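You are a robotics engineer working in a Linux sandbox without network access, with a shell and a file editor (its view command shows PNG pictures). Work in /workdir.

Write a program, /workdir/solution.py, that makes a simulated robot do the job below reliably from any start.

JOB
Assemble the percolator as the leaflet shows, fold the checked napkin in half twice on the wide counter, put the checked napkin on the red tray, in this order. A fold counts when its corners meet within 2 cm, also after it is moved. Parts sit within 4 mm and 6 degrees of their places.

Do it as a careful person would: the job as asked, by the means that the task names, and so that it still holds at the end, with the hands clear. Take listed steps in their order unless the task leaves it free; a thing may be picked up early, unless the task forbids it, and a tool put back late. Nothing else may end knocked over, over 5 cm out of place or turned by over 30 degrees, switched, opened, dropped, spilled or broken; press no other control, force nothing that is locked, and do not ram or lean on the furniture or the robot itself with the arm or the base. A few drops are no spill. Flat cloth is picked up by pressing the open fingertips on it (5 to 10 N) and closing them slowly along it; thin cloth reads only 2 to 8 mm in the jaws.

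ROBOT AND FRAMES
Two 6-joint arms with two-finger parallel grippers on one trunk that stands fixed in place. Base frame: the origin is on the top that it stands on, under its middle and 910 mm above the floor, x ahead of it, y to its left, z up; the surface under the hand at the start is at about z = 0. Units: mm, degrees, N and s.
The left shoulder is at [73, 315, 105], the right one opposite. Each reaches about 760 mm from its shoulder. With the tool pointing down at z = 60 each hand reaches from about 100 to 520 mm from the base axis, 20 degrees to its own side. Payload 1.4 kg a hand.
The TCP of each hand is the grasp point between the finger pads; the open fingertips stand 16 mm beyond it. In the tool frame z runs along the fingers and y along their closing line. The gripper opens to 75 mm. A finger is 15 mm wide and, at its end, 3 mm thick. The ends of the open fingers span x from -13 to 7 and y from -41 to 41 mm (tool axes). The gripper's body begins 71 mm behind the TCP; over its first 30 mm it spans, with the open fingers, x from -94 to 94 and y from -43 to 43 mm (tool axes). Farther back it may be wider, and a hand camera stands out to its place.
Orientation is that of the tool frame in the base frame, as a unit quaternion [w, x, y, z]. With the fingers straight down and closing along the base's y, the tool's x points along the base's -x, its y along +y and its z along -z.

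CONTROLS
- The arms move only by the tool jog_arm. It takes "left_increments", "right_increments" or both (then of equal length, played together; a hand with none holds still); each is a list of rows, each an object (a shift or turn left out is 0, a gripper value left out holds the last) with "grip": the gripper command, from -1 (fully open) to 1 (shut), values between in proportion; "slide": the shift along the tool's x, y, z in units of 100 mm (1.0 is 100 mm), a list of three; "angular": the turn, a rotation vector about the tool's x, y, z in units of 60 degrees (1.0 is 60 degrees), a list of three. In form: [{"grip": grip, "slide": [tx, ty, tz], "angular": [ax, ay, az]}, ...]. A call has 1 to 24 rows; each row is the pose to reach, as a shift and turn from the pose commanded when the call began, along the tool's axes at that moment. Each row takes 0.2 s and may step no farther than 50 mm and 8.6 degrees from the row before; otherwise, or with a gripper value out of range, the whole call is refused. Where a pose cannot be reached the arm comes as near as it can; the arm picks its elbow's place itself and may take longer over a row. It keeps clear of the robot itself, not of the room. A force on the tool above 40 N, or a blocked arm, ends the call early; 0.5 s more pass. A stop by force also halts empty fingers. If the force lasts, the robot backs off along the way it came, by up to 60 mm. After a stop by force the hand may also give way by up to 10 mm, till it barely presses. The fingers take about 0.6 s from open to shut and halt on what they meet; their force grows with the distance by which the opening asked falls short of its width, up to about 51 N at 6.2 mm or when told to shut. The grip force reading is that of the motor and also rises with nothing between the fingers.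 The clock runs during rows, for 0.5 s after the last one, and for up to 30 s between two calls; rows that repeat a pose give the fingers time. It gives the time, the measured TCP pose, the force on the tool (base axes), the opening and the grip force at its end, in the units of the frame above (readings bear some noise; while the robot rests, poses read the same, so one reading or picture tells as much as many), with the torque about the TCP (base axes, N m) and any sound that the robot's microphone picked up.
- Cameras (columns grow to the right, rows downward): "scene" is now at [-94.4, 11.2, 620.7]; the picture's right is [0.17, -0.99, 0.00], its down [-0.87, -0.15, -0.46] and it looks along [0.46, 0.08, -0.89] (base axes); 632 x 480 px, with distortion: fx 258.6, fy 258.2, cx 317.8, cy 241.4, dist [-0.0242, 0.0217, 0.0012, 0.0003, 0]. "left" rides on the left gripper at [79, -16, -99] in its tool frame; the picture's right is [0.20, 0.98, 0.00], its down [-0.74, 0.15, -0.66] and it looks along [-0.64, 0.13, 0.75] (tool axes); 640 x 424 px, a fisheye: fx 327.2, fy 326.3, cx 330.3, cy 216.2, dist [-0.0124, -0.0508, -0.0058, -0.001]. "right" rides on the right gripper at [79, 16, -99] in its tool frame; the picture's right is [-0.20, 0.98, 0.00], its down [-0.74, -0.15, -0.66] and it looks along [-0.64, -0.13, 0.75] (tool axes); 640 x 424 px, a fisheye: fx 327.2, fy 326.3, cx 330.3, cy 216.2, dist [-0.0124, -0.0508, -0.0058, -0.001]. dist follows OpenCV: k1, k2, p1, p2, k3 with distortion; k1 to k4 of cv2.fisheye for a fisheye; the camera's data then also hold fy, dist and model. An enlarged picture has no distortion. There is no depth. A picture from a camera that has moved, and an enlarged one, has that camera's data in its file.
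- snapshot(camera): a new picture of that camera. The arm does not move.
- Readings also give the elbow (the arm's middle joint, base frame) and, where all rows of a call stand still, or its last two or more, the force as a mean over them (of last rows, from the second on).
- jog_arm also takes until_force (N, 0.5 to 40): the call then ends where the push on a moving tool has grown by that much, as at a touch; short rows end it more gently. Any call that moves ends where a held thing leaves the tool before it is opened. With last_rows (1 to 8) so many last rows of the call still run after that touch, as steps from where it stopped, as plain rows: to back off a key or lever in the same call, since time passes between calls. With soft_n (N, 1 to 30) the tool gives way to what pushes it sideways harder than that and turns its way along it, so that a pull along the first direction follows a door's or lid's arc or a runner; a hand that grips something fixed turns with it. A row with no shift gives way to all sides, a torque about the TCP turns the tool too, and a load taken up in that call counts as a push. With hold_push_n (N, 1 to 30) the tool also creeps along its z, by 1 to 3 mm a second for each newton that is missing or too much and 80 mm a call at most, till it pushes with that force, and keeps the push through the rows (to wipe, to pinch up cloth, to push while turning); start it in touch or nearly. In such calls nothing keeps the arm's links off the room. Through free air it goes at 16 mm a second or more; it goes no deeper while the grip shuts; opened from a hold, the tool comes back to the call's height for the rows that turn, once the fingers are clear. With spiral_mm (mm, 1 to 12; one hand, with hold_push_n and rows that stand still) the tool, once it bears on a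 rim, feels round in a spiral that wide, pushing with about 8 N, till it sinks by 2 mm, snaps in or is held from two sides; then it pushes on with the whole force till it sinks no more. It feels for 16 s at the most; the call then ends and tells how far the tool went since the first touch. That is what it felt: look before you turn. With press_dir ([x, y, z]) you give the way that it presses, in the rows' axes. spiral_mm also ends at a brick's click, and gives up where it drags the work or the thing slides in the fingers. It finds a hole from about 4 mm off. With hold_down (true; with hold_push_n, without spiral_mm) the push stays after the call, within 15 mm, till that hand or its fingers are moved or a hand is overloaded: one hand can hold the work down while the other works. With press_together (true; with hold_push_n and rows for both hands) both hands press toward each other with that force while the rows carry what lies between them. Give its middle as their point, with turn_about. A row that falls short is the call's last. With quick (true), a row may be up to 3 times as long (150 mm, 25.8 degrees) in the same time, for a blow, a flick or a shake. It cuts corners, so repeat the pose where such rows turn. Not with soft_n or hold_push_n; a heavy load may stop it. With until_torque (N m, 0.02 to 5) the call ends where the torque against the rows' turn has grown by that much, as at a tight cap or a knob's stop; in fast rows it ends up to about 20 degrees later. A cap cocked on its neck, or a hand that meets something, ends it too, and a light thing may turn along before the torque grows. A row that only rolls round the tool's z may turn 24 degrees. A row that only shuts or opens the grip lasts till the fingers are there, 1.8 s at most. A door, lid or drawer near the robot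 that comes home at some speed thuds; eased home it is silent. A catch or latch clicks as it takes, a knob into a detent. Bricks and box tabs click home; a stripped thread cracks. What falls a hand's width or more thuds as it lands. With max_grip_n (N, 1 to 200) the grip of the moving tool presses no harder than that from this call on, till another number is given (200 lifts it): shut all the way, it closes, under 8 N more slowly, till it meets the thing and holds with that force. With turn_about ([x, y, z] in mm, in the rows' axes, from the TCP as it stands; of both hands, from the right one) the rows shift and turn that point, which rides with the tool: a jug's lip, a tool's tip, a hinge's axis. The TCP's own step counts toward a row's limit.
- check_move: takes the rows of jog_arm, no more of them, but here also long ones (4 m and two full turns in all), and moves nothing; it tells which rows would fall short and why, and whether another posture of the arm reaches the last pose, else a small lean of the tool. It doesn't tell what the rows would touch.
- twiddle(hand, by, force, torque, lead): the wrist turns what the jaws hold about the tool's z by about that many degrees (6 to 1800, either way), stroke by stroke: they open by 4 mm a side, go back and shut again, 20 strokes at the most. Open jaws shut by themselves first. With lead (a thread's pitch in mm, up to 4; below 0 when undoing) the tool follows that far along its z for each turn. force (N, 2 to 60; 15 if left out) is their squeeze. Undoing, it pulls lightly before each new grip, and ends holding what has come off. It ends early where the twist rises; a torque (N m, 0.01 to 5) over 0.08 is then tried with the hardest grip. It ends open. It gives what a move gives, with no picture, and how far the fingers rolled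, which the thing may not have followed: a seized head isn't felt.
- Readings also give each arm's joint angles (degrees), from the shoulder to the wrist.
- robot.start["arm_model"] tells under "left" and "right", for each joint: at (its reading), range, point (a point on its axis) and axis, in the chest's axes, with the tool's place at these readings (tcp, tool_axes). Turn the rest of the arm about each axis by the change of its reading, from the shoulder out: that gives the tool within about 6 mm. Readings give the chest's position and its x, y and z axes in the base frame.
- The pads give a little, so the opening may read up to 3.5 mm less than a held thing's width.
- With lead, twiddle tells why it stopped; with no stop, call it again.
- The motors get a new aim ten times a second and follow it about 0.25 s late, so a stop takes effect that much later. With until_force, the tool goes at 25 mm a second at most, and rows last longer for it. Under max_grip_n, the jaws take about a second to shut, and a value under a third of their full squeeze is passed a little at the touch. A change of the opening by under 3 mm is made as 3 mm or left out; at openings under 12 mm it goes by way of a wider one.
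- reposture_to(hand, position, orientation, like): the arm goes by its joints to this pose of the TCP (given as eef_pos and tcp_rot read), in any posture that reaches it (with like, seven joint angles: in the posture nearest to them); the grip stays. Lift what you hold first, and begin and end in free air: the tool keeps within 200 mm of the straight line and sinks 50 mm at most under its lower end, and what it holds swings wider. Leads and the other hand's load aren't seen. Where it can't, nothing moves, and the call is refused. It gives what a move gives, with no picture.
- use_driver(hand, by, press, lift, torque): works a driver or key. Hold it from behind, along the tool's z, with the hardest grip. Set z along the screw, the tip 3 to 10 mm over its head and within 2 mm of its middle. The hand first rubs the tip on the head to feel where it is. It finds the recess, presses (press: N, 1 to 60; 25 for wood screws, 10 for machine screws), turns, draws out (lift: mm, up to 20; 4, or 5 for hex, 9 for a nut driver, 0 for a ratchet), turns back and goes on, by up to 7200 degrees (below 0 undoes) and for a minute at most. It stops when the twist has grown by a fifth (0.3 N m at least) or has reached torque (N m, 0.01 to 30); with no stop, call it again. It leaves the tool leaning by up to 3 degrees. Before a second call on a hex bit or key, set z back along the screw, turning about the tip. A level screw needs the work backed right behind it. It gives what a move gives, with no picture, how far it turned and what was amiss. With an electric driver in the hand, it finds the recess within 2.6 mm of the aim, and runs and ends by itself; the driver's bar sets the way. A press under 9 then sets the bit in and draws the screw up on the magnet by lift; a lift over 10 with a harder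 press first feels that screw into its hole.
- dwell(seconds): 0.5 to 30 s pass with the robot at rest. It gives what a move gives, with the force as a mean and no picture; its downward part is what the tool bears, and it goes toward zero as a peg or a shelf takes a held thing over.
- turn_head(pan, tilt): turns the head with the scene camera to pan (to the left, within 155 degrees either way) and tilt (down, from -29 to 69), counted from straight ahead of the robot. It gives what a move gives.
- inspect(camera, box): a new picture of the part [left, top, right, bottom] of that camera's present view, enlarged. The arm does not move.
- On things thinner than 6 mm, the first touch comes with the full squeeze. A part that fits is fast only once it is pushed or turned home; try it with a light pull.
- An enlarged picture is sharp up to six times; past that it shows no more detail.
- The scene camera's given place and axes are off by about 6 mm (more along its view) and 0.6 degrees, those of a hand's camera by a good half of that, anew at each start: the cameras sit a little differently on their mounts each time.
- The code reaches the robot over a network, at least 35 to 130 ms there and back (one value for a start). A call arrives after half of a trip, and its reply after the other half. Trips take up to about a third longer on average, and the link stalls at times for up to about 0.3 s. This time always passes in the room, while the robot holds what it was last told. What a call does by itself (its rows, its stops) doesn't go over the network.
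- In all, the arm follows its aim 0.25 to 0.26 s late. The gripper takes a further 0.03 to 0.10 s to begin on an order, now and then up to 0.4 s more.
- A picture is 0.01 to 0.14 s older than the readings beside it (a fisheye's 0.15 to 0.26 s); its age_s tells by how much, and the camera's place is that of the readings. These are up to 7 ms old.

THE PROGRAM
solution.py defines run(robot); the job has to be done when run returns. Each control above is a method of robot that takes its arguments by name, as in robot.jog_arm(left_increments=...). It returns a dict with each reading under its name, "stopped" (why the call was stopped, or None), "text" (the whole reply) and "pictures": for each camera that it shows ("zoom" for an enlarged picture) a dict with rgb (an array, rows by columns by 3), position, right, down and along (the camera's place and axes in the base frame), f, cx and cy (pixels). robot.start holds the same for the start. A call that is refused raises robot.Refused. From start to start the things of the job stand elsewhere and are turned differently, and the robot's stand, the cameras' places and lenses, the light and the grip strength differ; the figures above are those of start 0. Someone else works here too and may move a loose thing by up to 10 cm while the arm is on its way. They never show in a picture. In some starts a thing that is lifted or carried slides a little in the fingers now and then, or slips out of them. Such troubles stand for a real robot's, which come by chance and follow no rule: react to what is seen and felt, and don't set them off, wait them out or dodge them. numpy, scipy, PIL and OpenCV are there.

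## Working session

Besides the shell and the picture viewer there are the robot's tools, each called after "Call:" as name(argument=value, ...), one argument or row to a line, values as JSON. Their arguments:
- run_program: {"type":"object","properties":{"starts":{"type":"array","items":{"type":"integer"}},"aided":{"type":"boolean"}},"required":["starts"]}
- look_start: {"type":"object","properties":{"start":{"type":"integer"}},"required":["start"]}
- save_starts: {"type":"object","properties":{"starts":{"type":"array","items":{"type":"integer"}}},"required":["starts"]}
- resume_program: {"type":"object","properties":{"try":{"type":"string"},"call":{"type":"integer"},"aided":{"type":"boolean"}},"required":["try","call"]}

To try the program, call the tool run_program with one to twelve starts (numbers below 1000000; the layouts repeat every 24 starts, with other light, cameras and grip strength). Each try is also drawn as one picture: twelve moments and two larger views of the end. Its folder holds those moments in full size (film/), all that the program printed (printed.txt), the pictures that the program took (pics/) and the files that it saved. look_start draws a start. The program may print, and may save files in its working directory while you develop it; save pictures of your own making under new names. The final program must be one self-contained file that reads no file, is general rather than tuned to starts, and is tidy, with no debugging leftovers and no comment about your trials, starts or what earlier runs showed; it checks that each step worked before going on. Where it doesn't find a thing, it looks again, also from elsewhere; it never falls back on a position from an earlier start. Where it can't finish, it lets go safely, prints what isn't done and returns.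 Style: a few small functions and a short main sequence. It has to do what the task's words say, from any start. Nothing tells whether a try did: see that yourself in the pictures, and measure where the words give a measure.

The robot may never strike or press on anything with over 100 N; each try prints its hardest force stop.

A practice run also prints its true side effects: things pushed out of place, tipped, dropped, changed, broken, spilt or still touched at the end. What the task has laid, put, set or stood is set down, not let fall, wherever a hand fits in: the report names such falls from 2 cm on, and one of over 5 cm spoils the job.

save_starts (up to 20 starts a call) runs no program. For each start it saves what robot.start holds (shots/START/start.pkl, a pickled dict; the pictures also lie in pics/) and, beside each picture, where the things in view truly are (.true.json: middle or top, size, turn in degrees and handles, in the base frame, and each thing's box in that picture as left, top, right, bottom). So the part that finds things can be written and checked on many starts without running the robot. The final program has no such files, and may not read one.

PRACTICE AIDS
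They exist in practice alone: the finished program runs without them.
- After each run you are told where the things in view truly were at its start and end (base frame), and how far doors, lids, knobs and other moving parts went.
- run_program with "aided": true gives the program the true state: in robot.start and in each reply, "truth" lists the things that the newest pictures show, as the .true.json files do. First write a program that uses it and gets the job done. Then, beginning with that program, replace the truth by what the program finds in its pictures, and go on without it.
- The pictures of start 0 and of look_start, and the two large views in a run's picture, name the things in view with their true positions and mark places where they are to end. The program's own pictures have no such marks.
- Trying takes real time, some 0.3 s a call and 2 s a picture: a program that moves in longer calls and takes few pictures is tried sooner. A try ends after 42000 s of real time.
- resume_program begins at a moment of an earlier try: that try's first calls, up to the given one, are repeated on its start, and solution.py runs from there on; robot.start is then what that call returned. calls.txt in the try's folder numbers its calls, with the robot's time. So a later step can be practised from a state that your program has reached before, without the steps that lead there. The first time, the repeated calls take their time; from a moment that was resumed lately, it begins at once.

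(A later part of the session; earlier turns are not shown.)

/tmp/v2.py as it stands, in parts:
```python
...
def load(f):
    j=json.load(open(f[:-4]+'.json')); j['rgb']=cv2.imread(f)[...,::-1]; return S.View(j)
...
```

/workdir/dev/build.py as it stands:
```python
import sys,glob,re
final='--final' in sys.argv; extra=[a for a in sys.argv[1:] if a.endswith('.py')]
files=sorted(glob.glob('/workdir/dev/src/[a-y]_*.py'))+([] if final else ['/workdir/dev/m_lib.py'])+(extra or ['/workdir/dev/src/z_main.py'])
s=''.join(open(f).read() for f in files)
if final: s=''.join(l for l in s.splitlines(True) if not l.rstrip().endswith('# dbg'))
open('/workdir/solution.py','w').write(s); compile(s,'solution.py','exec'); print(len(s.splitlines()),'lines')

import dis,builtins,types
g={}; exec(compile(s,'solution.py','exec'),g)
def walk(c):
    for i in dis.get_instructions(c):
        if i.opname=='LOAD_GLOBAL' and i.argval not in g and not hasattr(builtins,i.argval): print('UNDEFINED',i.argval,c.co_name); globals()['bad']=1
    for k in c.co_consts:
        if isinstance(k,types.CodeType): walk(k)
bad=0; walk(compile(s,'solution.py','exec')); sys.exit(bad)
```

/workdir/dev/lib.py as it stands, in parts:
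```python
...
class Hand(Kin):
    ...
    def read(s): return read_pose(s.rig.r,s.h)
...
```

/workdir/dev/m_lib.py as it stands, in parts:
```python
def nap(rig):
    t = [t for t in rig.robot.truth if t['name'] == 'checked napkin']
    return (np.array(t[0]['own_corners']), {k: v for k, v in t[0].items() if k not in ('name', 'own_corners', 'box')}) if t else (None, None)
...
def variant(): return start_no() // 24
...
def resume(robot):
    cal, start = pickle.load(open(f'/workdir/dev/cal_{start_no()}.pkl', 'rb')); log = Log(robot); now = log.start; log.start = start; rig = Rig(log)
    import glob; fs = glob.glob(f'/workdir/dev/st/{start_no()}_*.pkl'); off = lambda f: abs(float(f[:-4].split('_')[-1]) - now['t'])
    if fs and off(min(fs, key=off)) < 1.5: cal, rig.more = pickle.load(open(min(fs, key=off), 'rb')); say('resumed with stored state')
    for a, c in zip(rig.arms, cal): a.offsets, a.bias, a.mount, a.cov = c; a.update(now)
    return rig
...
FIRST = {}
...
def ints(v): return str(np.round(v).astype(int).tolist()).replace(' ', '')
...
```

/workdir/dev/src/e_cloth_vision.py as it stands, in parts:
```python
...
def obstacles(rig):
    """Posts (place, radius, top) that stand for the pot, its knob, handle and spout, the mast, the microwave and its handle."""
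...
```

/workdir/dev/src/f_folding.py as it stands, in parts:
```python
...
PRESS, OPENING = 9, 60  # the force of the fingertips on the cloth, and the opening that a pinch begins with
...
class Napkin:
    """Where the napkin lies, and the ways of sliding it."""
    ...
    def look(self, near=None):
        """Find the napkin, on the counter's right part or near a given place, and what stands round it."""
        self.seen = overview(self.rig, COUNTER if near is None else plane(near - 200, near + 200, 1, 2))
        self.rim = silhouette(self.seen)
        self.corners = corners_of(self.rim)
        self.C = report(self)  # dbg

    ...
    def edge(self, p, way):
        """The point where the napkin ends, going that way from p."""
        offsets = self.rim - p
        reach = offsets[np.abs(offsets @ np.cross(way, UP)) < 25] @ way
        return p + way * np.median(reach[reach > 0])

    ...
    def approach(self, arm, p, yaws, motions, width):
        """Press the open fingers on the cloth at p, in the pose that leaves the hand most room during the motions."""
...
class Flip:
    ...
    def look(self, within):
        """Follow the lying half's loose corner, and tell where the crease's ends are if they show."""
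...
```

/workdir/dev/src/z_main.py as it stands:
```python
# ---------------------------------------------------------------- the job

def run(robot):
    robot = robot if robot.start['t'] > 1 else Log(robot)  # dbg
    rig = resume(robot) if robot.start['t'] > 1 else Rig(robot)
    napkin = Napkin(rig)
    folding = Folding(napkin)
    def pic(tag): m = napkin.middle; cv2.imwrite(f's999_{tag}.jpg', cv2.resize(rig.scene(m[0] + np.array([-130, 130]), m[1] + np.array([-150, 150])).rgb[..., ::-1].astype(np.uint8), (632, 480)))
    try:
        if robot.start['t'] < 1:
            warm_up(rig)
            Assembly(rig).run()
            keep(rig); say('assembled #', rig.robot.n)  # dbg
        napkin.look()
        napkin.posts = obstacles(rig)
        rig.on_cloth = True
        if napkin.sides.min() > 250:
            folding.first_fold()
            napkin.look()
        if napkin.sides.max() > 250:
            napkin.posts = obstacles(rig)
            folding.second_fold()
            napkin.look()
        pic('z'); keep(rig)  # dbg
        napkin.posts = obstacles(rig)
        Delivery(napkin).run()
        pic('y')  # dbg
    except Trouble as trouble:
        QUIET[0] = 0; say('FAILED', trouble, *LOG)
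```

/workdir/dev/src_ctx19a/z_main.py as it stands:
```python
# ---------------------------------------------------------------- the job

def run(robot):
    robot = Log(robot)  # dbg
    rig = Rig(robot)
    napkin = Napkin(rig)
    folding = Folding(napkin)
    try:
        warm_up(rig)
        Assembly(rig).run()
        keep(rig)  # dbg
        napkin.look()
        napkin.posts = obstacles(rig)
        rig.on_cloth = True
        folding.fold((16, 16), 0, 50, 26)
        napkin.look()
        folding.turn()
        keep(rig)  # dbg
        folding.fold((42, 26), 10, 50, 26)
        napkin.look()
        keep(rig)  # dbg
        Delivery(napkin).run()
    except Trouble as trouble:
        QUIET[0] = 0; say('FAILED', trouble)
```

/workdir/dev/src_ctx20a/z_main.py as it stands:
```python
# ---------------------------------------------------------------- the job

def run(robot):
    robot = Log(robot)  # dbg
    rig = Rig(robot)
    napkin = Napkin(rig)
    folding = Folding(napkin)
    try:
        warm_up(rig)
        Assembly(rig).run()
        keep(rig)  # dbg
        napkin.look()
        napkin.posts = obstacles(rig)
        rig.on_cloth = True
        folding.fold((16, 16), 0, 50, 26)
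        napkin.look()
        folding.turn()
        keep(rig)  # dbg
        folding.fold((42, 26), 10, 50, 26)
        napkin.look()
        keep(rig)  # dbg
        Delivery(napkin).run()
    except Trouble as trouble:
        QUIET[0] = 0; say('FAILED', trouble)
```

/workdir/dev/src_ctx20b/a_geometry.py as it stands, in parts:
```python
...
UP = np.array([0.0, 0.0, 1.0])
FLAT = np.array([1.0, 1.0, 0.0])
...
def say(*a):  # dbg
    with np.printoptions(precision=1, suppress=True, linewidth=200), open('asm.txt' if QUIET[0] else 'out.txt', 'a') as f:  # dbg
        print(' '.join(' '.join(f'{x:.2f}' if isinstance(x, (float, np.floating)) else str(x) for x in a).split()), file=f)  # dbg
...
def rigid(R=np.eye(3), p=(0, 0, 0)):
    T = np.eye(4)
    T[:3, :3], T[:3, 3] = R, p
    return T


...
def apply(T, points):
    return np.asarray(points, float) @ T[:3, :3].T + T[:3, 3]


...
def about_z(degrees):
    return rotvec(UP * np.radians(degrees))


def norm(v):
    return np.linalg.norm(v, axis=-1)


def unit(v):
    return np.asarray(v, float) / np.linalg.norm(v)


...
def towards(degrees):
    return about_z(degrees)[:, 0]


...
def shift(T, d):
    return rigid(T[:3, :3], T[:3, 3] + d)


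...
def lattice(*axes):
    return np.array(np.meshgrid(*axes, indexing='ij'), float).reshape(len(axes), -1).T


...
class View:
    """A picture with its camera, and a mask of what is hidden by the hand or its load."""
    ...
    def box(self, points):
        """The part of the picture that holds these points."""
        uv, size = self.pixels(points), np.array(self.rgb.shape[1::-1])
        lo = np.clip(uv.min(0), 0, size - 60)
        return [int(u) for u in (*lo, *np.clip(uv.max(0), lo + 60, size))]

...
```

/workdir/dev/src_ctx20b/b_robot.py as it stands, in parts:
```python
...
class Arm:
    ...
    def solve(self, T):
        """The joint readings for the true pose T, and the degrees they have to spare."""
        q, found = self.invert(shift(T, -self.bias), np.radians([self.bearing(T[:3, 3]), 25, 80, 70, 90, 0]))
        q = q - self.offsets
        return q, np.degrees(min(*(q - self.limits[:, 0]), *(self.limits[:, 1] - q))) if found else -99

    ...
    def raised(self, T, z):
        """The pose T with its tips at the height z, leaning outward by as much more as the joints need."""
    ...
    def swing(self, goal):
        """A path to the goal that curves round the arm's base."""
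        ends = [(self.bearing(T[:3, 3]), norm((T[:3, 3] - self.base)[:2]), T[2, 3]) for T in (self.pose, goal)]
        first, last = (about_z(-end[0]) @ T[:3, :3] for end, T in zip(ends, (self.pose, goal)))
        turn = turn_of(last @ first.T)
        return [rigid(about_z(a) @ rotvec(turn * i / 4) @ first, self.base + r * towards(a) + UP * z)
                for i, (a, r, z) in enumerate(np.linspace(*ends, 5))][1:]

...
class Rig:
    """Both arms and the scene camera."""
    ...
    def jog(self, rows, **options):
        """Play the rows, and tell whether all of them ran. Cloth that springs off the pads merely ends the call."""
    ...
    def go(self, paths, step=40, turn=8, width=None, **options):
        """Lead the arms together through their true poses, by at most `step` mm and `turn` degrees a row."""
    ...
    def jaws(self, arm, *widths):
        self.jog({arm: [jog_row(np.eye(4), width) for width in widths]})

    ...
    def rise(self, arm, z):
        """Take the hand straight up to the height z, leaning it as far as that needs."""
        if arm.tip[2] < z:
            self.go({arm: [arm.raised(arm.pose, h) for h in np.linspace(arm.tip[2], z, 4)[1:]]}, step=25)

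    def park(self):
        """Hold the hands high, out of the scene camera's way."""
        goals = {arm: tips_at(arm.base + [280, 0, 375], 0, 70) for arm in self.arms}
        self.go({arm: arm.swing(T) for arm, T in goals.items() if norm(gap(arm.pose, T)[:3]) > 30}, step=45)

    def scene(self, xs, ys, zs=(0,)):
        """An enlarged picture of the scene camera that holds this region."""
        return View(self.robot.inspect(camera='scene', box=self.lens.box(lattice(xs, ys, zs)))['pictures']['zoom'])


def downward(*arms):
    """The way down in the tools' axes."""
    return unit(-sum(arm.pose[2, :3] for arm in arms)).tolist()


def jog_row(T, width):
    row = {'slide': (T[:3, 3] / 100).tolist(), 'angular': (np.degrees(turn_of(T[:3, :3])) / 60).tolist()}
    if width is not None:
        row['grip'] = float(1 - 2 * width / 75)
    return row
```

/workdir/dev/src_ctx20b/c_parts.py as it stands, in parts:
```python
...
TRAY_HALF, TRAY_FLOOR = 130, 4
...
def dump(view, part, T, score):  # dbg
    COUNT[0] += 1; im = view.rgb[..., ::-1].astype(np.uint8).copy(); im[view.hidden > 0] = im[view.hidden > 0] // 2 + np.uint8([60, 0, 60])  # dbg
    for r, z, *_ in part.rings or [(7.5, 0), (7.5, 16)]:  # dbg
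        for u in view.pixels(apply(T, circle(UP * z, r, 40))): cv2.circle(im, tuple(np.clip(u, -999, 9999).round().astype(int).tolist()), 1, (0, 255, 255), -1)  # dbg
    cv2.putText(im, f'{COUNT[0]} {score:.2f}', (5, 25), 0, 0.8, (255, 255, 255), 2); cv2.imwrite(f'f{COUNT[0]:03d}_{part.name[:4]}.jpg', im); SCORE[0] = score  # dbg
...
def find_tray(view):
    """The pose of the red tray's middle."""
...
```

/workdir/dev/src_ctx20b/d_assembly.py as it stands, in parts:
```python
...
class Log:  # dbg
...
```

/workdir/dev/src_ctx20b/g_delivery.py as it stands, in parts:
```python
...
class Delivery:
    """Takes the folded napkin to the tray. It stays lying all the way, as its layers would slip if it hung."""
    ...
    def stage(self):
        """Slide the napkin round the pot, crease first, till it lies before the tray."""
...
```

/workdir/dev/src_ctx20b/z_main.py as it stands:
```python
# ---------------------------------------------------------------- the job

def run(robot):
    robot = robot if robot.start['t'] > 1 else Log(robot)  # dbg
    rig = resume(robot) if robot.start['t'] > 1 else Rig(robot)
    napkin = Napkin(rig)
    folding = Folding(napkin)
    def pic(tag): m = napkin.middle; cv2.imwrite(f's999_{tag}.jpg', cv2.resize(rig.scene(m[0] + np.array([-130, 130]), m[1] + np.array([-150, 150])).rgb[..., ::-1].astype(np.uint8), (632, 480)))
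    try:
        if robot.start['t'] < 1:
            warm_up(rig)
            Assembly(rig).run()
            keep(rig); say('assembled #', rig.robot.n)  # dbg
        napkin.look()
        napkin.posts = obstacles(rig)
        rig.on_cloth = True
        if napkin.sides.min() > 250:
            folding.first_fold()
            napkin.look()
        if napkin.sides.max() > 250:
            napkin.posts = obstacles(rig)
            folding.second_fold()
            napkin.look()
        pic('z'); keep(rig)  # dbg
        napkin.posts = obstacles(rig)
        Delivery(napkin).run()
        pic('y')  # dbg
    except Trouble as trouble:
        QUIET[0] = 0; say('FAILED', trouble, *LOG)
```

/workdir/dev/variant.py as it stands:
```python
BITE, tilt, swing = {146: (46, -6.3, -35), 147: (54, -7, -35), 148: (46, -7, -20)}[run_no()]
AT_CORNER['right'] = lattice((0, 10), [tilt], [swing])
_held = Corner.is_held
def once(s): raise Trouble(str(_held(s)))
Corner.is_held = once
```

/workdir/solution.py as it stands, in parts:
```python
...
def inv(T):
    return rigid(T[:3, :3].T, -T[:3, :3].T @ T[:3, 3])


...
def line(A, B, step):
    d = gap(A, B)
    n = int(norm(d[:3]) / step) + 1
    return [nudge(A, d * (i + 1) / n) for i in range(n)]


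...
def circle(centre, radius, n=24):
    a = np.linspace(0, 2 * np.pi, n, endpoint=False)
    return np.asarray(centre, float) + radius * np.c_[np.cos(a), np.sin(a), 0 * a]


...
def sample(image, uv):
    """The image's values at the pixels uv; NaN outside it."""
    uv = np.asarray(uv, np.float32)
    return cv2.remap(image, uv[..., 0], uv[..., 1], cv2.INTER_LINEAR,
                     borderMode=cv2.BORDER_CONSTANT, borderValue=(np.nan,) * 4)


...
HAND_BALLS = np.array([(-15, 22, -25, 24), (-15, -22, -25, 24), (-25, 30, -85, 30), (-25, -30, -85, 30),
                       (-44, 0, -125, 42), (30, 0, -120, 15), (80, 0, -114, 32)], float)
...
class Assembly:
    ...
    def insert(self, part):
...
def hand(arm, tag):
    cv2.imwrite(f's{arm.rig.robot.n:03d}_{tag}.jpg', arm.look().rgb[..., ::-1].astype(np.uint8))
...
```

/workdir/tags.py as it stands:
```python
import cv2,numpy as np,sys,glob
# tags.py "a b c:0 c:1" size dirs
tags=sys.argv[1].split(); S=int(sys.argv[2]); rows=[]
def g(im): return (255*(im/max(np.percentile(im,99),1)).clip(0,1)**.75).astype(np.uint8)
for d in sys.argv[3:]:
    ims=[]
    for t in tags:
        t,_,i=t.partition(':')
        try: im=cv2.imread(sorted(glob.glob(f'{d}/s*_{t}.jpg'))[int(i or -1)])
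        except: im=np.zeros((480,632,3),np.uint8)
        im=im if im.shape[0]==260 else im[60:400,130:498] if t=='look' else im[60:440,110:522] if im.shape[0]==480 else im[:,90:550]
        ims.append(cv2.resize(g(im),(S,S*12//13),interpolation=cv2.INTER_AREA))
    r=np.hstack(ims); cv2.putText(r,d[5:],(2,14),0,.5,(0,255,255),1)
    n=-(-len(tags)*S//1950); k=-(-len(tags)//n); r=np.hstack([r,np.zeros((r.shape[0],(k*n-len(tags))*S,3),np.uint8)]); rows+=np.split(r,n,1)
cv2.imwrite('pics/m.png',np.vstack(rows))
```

```bash
cd /workdir && for s in 151 154; do echo == $s; tail -n 9 runs/143_start$s/out.txt | cut -c1-260; tail -n 6 runs/143_start$s/calls.txt | cut -c1-330; ls runs/143_start$s | tr '\n' ' ' | cut -c1-100; done; ls runs/143_start151/film
```

```text
== 151
lane [271. -83. 38.] [178. 50. 24.] 20.56
approach left [271.1 -83.4] 345 0 32.21
touch left 0.89
slid [-94. 135. -14.] 12
look [173. 67.] 25 [171. 172.] gaps 11 8 11 7 16 9 [[-2,-2],[5,-6],[1,-1],[-3,8]] z 26 # 479
lane [173. 67. 25.] [150. 120. 54.] 8.24
approach left [172.9 67.1] 345 0 38.06
NOTE stopped in row 1 (left hand): the force on the tool passed its limit at 41 N (the readings are from after the stop); the commanded []
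FAILED stopped in row 1 (left hand): the force on the tool passed its limit at 41 N (the readings are from after the stop); the commanded pose is now the measured one 260:253/131 255:30=10,14 283:240/136 275:23=11,9 295:236/143 290:13=5,3
481 590.2 s jog_arm
482 590.2 s snapshot
483 591.7 s jog_arm
484 592.6 s jog_arm
485 593.4 s jog_arm
486 594.3 s jog_arm
asm.txt calls.txt f001_pot.jpg f002_pump.jpg f003_pump.jpg f004_pump.jpg f005_pump.jpg f006_pot.jpg 
== 154
look [200. 67.] -3 [168. 168.] gaps 10 10 10 6 18 14 [[-1,4],[8,1],[4,-4],[-10,-2]] z 26 # 425
lane [200. 67. 87.] [180. 100. 78.] 15.24
approach left [200.1 67.3] 15 0 30.14
touch left -1.21
slid [-19. 33. -9.] 12
look [177. 111.] -12 [168. 169.] gaps 9 9 12 8 19 14 [[-1,4],[8,2],[3,-4],[-11,-2]] z 26 # 454
approach left [192.7 184.2] -12.24 1 4.75
NOTE stopped in row 1 (left hand): the force on the tool passed its limit at 52 N (the readings are from after the stop); the commanded []
FAILED stopped in row 1 (left hand): the force on the tool passed its limit at 52 N (the readings are from after the stop); the commanded pose is now the measured one 266:242/130 267:21=5,6
455 556.0 s jog_arm
456 557.6 s jog_arm
457 557.7 s snapshot
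458 559.1 s jog_arm
459 560.1 s jog_arm
460 561.0 s jog_arm
asm.txt calls.txt f001_pot.jpg f002_pump.jpg f003_pump.jpg f004_pump.jpg f005_pump.jpg f006_pot.jpg 
00_0s.png
01_25s.png
02_49s.png
03_83s.png
04_108s.png
05_137s.png
06_175s.png
07_221s.png
08_283s.png
09_392s.png
10_488s.png
11_594s.png
```

```bash
cd /workdir && ls runs/143_start151 | grep -v -E '^(f[0-9]|s[0-9])' ; python3 - <<'E'
import cv2,numpy as np,glob
ims=[]
for s in (151,154):
    a=cv2.imread(sorted(glob.glob(f'runs/143_start{s}/film/*'))[-1]); print(a.shape)
    b=cv2.imread(sorted(glob.glob(f'runs/143_start{s}/s*_look.jpg'))[-1])
    ims.append(np.hstack([cv2.resize(a,(800,600)),cv2.resize(b,(790,600))]))
cv2.imwrite('pics/m.png',np.vstack(ims))
E
ls runs/143_start151/pics | tail -4
```

```text
asm.txt
calls.txt
film
film.png
out.txt
pics
printed.txt
solution.py
(400, 640, 3)
(400, 640, 3)
526_zoom.json
526_zoom.png
529_left.json
529_left.png
```

View /workdir/pics/m.png

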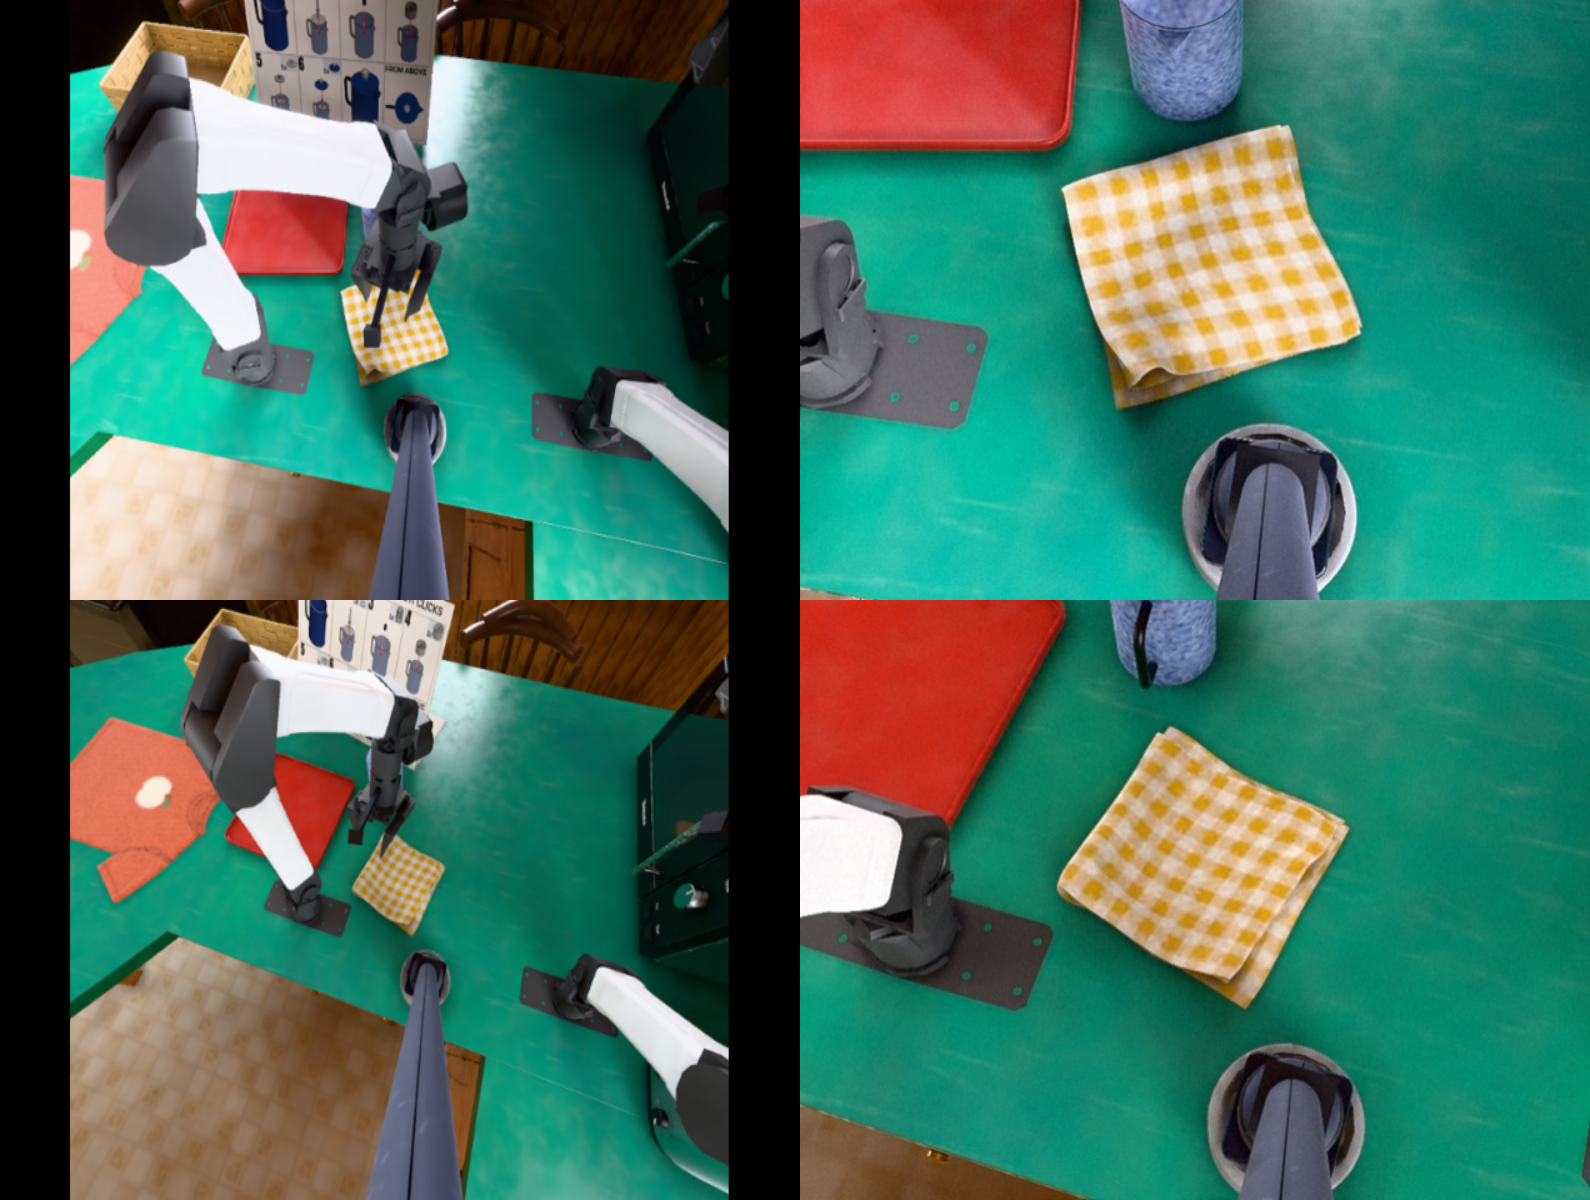

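```bash
cd /workdir; for s in 151 154; do grep -i -E "percolator" runs/143_start$s/printed.txt | cut -c1-300 | head -3;  grep -E "^ASM" runs/143_start$s/out.txt | cut -c1-100; grep -E "sight pot" runs/143_start$s/asm.txt | tail -1; done; ls shots | head -30 | tr '\n' ' '; python3 - <<'E'
import json,glob
for s in (7,10):
    for f in glob.glob(f'/workdir/shots/{s}/**/*scene*.true.json',recursive=True):
        d=json.load(open(f)); d=d if isinstance(d,list) else d.get('things',d)
        for t in d:
            if t['name']=='percolator': print(s,t)
E
```

```text
ASM [0.5 0.8 4. 0. ] [ 1.5 -0.2 48. 0. ] [ 0.5 0.8 64. 0. ] [ 1.5 0.8 100. 0. ] [ -0.5 -0.2 109. 0. 
sight pot [-0.6 0.1 0. ] 0.63
ASM [2.6 0. 4. 0. ] [ 3.6 0. 48. 0. ] [ 3.6 0. 64. 0. ] [ 3.6 1. 100. 0. ] [ 0.6 0. 109. 0. ] 189.50
sight pot [-0.9 0.5 0. ] 0.66
0 1 10 11 12 13 14 15 16 17 18 19 2 20 21 22 23 24 25 3 4 48 5 6 7 8 9 7 {'name': 'percolator', 'centre': [326.0, 106.0, 58.0], 'size': [139.0, 84.0, 115.0], 'yaw': -173.0, 'tilt': 0, 'foot_top_z': [0.0, 115.0], 'box': [285, 154, 323, 215]}
10 {'name': 'percolator', 'centre': [355.0, 202.0, 58.0], 'size': [139.0, 84.0, 115.0], 'yaw': 6.0, 'tilt': 0, 'foot_top_z': [0.0, 115.0], 'box': [277, 90, 319, 163]}
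```

```bash
cd /workdir && cp -r dev/src dev/src_ctx21a && cat > dev/m_k36.py <<'E'
def run(robot):
    rig = Rig(Log(robot)); arm = rig.left
    for a in rig.arms: rig.rise(a, 200)
    rig.park(); out = []
    p = np.array([330., -20, 280]); eye = rig.lens.eye
    z = unit(np.array([0.35, -1, 0])); y = unit(eye - p + z * 90); z = unit(z - y * (y @ z))
    for R, w in ((np.c_[np.cross(y, z), y, z], 75), (np.c_[np.cross(y, z), y, z], 4), (np.c_[y, -np.cross(y, z), z], 75), (np.c_[y, -np.cross(y, z), z], 4)):
        Ts = [rigid(R @ np.diag([s, s, 1]), p) for s in (1, -1)]
        T = max(Ts, key=lambda T: arm.solve(T)[1]); say(arm.solve(T)[1])
        rig.go({arm: arm.swing(T)}, width=w); rig.jaws(arm, w, w)
        v = View(rig.robot.inspect(camera='scene', box=rig.lens.box(apply(arm.pose, lattice((-110, 110), (-110, 110), (-220, 20)))))['pictures']['zoom'])
        out.append((v.rgb, v.f, v.centre, v.pose, arm.pose))
    pickle.dump(out, open('hand.pkl', 'wb'))
E
python3 dev/build.py dev/m_k36.py
```

```text
1686 lines
```

Call:
run_program(
  starts=[7],
  aided=true,
)

```text
start 7: the program ran to its end; ended at 18 s after 15 calls; force stops 0; side effects: none; picture: runs/149_start7/film.png
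truly, at the start (base frame, mm): percolator middle [326.0, 106.0, 58.0], turned -173.0 degrees; pump stem middle [414.0, 278.0, 56.0], turned -81.0 degrees; coil spring middle [348.0, 333.0, 12.0], turned -81.0 degrees; coffee strainer middle [400.0, 404.0, 22.0], turned -81.0 degrees; spreader disc middle [270.0, 384.0, 10.0], turned -81.0 degrees; percolator lid middle [297.0, 262.0, 24.0], turned -81.0 degrees; checked napkin middle [375.0, -177.0, 0.0], its own corners [[173.0, -30.0, 1.0], [229.0, -368.0, 1.0], [568.0, -318.0, 1.0], [511.0, 20.0, 1.0]], 100% lying open; wide counter top [400.0, 70.0, 0.0], turned -90.0 degrees; red tray top [345.0, 328.0, 4.0], turned -81.0 degrees; red tray middle [345.0, 328.0, 6.0], turned -81.0 degrees; microwave door middle [481.0, -493.0, 144.0], turned to 0.0 degrees (shut 0.0, open 100.0); microwave time dial middle [236.0, -468.0, 149.0], turned to 0.0 degrees (shut 0.0, open 330.0); microwave stop button middle [258.0, -477.0, 47.0], slid to -0.0 (shut 0.0, open 2.0); percolator leaflet middle [659.0, 262.0, 133.0], turned -88.0 degrees; microwave start button middle [214.0, -477.0, 47.0], slid to -0.0 (shut 0.0, open 2.0); microwave turntable middle [472.0, -663.0, 49.0], turned to 0.0 degrees (shut 0.0, open 90.0)
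truly, at the end (base frame, mm): percolator middle [326.0, 106.0, 58.0], turned -173.0 degrees; pump stem middle [414.0, 278.0, 56.0], turned -81.0 degrees; coil spring middle [348.0, 333.0, 12.0], turned -81.0 degrees; coffee strainer middle [400.0, 404.0, 22.0], turned -81.0 degrees; spreader disc middle [270.0, 384.0, 10.0], turned -81.0 degrees; percolator lid middle [297.0, 262.0, 24.0], turned -81.0 degrees; checked napkin middle [375.0, -177.0, 0.0], its own corners [[173.0, -30.0, 1.0], [229.0, -368.0, 1.0], [568.0, -318.0, 1.0], [511.0, 20.0, 1.0]], 100% lying open; wide counter top [400.0, 70.0, 0.0], turned -90.0 degrees; red tray top [345.0, 328.0, 4.0], turned -81.0 degrees; microwave time dial middle [236.0, -468.0, 149.0], turned to 0.0 degrees (shut 0.0, open 330.0); microwave door middle [481.0, -493.0, 144.0], turned to 0.0 degrees (shut 0.0, open 100.0); microwave stop button middle [258.0, -477.0, 47.0], slid to -0.0 (shut 0.0, open 2.0); microwave start button middle [214.0, -477.0, 47.0], slid to -0.0 (shut 0.0, open 2.0); glass dish middle [425.0, -678.0, 296.0], turned 180.0 degrees; red tray middle [345.0, 328.0, 6.0], turned -81.0 degrees
truly, parts that move: microwave door turns from 0 (shut) to 100 (open) degrees: 0 at the start, 0 to 0 on the way, 0 at the end; microwave time dial turns from 0 (shut) to 330 (open) degrees: 0 at the start, 0 to 0 on the way, 0 at the end; microwave stop button slides from 0 (shut) to 2 (open) mm: -0 at the start, -0 to -0 on the way, -0 at the end; microwave start button slides from 0 (shut) to 2 (open) mm: -0 at the start, -0 to -0 on the way, -0 at the end; microwave turntable turns from 0 (shut) to 90 (open) degrees: 0 at the start, 0 to 0 on the way, 0 at the end
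```

```bash
cd /workdir && cat runs/149*/out.txt | cut -c1-100; cat > dev/handview.py <<'E'
import sys,pickle; sys.path.insert(0,'/workdir')
from solution import *
out=pickle.load(open('/workdir/runs/149_start7/hand.pkl','rb')); ims=[]
for k,(rgb,f,c,P,T) in enumerate(out):
    a,z=np.meshgrid(np.arange(-130,130,.5),np.arange(-260,30,.5))
    pts=np.dstack([a,0*a,z]) if k<2 else np.dstack([0*a,a,z])
    q=(apply(T,pts)-P[:3,3])@P[:3,:3]; uv=q[...,:2]/q[...,2:]*f+c
    im=np.ascontiguousarray((255*(np.nan_to_num(sample(rgb,uv))/255).clip(0,1)**.6)[...,::-1].astype(np.uint8))
    for x in range(-100,101,50): cv2.line(im,(260+2*x,0),(260+2*x,580),(255,255,255),1); cv2.putText(im,str(x),(262+2*x,12),0,.4,(0,255,255))
    for x in range(-250,1,50): cv2.line(im,(0,520+2*x),(520,520+2*x),(255,255,255),1); cv2.putText(im,str(x),(0,518+2*x),0,.4,(0,255,255))
    for b in HAND_BALLS: cv2.circle(im,(int(260+2*b[int(k>=2)]),int(520+2*b[2])),int(2*b[3]),(0,0,255),1)
    print(apply(inv(T),P[:3,3]).round()); ims.append(im)
cv2.imwrite('/workdir/pics/m.png',np.hstack(ims))
E
python3 dev/handview.py
```

```text
40.68
40.68
37.15
37.15
[  -1. -525.  -91.]
[  -2. -524.  -91.]
[-529.   -3.  -87.]
[-523.    0.  -86.]
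```

View /workdir/pics/m.png

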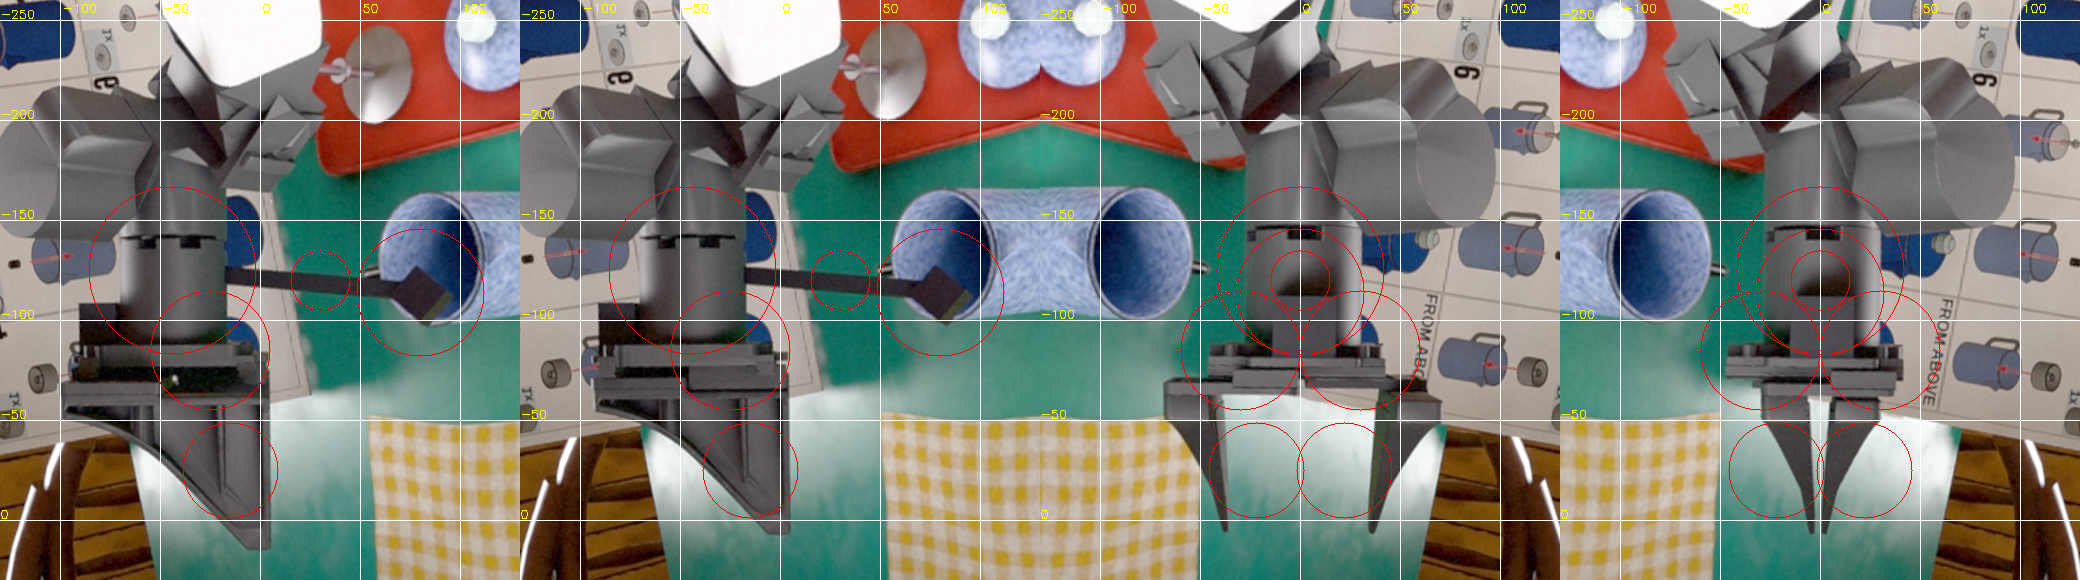

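```bash
cd /workdir; ls runs/143_start147/s*_g.jpg; for s in 144 147 152 155; do grep -E "^(rolled|tidy|look)" runs/143_start$s/out.txt | tail -n 5 | cut -c1-150; echo; done; python3 tags.py "look:-2 g:0 g:1 g:2 y" 380 runs/143_start{144,147,152,155}
```

```text
runs/143_start147/s542_g.jpg
runs/143_start147/s544_g.jpg
runs/143_start147/s550_g.jpg
rolled 5.80
look [310. 367.] -33 [168. 178.] gaps 15 13 9 1 16 15 [[0,7],[5,-6],[4,-5],[-9,3]] z 26 # 582
tidy -1.22
look [313. 352.] 32 [178. 171.] gaps 11 11 9 1 15 15 [[5,0],[-4,-5],[-4,-4],[3,9]] z 23 # 605
tidy -32.08

look [252. 100.] -15 [172. 165.] gaps 11 4 9 11 18 7 [[0,0],[8,5],[-1,-1],[-7,-5]] z 24 # 502
look [291. 152.] -12 [174. 166.] gaps 11 4 9 11 18 7 [[0,0],[8,5],[-1,-1],[-7,-4]] z 24 # 533
rolled 11.00
look [345. 410.] -6 [170. 172.] gaps 12 21 27 10 17 7 [[10,11],[5,0],[-4,-4],[-11,-7]] z 33 # 554
tidy -24.48

rolled 5.70
look [304. 283.] 34 [173. 172.] gaps 32 34 17 16 24 24 [[18,-5],[-11,7],[-15,-4],[8,2]] z 28 # 566
tidy -7.41
look [307. 295.] -2 [174. 177.] gaps 30 34 17 14 21 27 [[18,-4],[-9,7],[-16,-5],[7,2]] z 26 # 591
tidy -25.12

rolled 5.40
look [346. 408.] -6 [171. 191.] gaps 50 51 47 4 20 17 [[19,31],[0,-15],[-4,-15],[-15,-2]] z 33 # 508
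tidy 0.81
look [330. 400.] -23 [171. 194.] gaps 46 48 44 5 20 17 [[18,28],[0,-14],[-4,-14],[-15,-1]] z 27 # 539
tidy -28.62
```

View /workdir/pics/m.png

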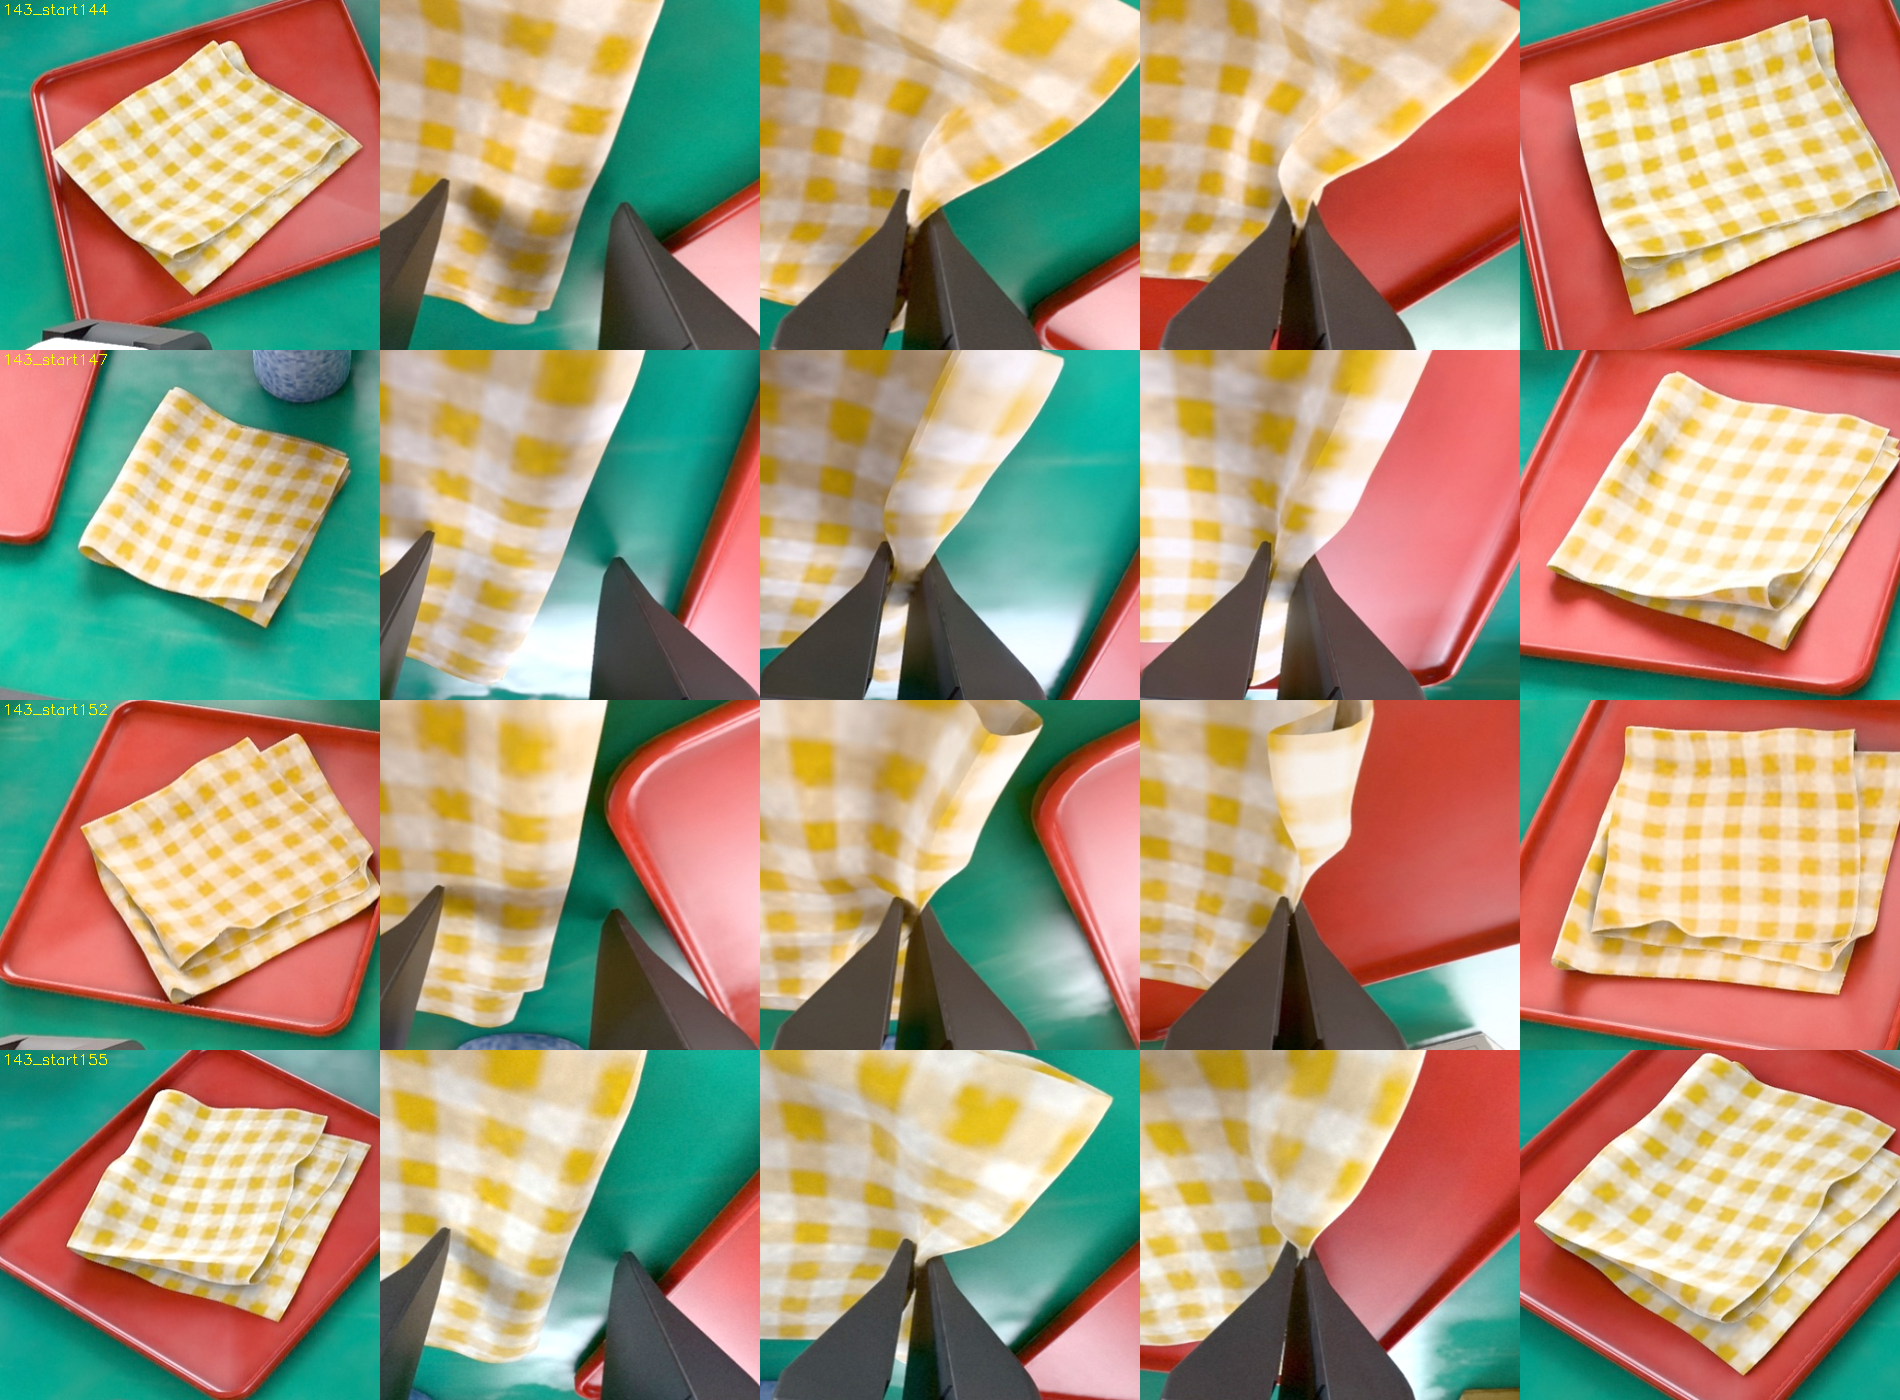

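```bash
cd /workdir
grep -E "^(lane|approach|look)" runs/143_start155/out.txt | tail -n 8 | cut -c1-120
cat > dev/m_k37.py <<'E'
def marks(D, tag):
    rig = D.rig; m = D.napkin.middle * .5 + D.tray[:3, 3] * .5
    v = rig.scene(m[0] + np.array([-170, 170]), m[1] + np.array([-230, 230])); C = nap(rig)[0]
    cv2.imwrite(f's{rig.robot.n:03d}_p.jpg', cv2.resize(v.rgb[..., ::-1].astype(np.uint8), (632, 480))); hand(rig.left, 'h')
    if C is None: C = nap(rig)[0]
    M = about_z(FIRST.setdefault('heading', D.heading)); FIRST.setdefault('C', C[1])
    say(tag, ints((C[1] - FIRST['C']) @ M), ints((C[[0, 3, 2]] - C[1]) @ M), round(norm(C[:, None] - C).max()), round(rig.left.width, 1))
def run(robot):
    rig = resume(robot); napkin = Napkin(rig); rig.on_cloth = True
    exec(open('/workdir/dev/variant.py').read(), globals())
    D = Delivery(napkin); D.heading = 70
    try:
        D.look(np.array([220., 130, 0])); napkin.posts = obstacles(rig)
        D.tray = find_tray(rig.scene((110, 620), (90, 640), (0, 20))); say('heading', D.heading)
        if STAGE: D.stage()
        marks(D, 'before'); pull(D); marks(D, 'after')
    except Trouble as trouble:
        say('FAILED', trouble)
E
cat > dev/variant.py <<'E'
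STAGE = False
def pull(self):
    rig, napkin, arm, way = self.rig, self.napkin, self.rig.left, towards(self.heading)
    pin = napkin.edge(napkin.middle, way) - way * 42
    move = (self.tray[:3, 3] - napkin.middle) * FLAT
    napkin.approach(arm, pin + way * OPENING / 2, self.heading + np.array([-90, 90]), [rigid(p=way * d + UP * 35) for d in (-30, 50, 130)], OPENING)
    marks(self, 'pressed'); t0 = arm.tip
    rows = [jog_row(inv(arm.pose) @ shift(arm.pose, way * (max(width, 8) - OPENING) / 2), width) for width in (*range(OPENING, 12, -4), 0, 0, 0)]
    rig.jog({arm: rows}, hold_push_n=PRESS, press_dir=downward(arm))
    marks(self, 'rolled'); say('moved', (arm.tip - t0) @ way)
    held = arm.pose
    rig.go({arm: shift(held, UP * 40)}, step=10); marks(self, 'lifted')
    for d in [way * (move @ way) * f for f in (0.2, 0.4, 0.6, 0.8)] + [move]:
        rig.go({arm: arm.raised(shift(held, d), 35)}, step=8); marks(self, 'on')
    rig.go({arm: arm.raised(shift(held, move), TRAY_FLOOR + 10)}, step=8); marks(self, 'down')
    rig.jaws(arm, 20, 40, 60); marks(self, 'open')
    rig.rise(arm, 200); rig.park()
E
python3 dev/build.py dev/m_k37.py
```

```text
look [233. 103.] -18 [172. 176.] gaps 15 16 8 9 17 14 [[-3,8],[9,-1],[2,-8],[-8,2]] z 22 # 458
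lane [233. 103. 72.] [260. 150. 72.] 42.24
approach left [233.3 103. ] 30 0 44.27
look [259. 153.] -18 [171. 177.] gaps 15 16 8 9 18 15 [[-3,7],[9,-2],[2,-8],[-8,2]] z 23 # 489
approach left [283.3 227.4] -17.93 0 59.74
look [346. 408.] -6 [171. 191.] gaps 50 51 47 4 20 17 [[19,31],[0,-15],[-4,-15],[-15,-2]] z 33 # 508
approach left [345.9 407.6] 105 0 75.00
look [330. 400.] -23 [171. 194.] gaps 46 48 44 5 20 17 [[18,28],[0,-14],[-4,-14],[-15,-1]] z 27 # 539
1691 lines
UNDEFINED STAGE run
UNDEFINED pull run
```

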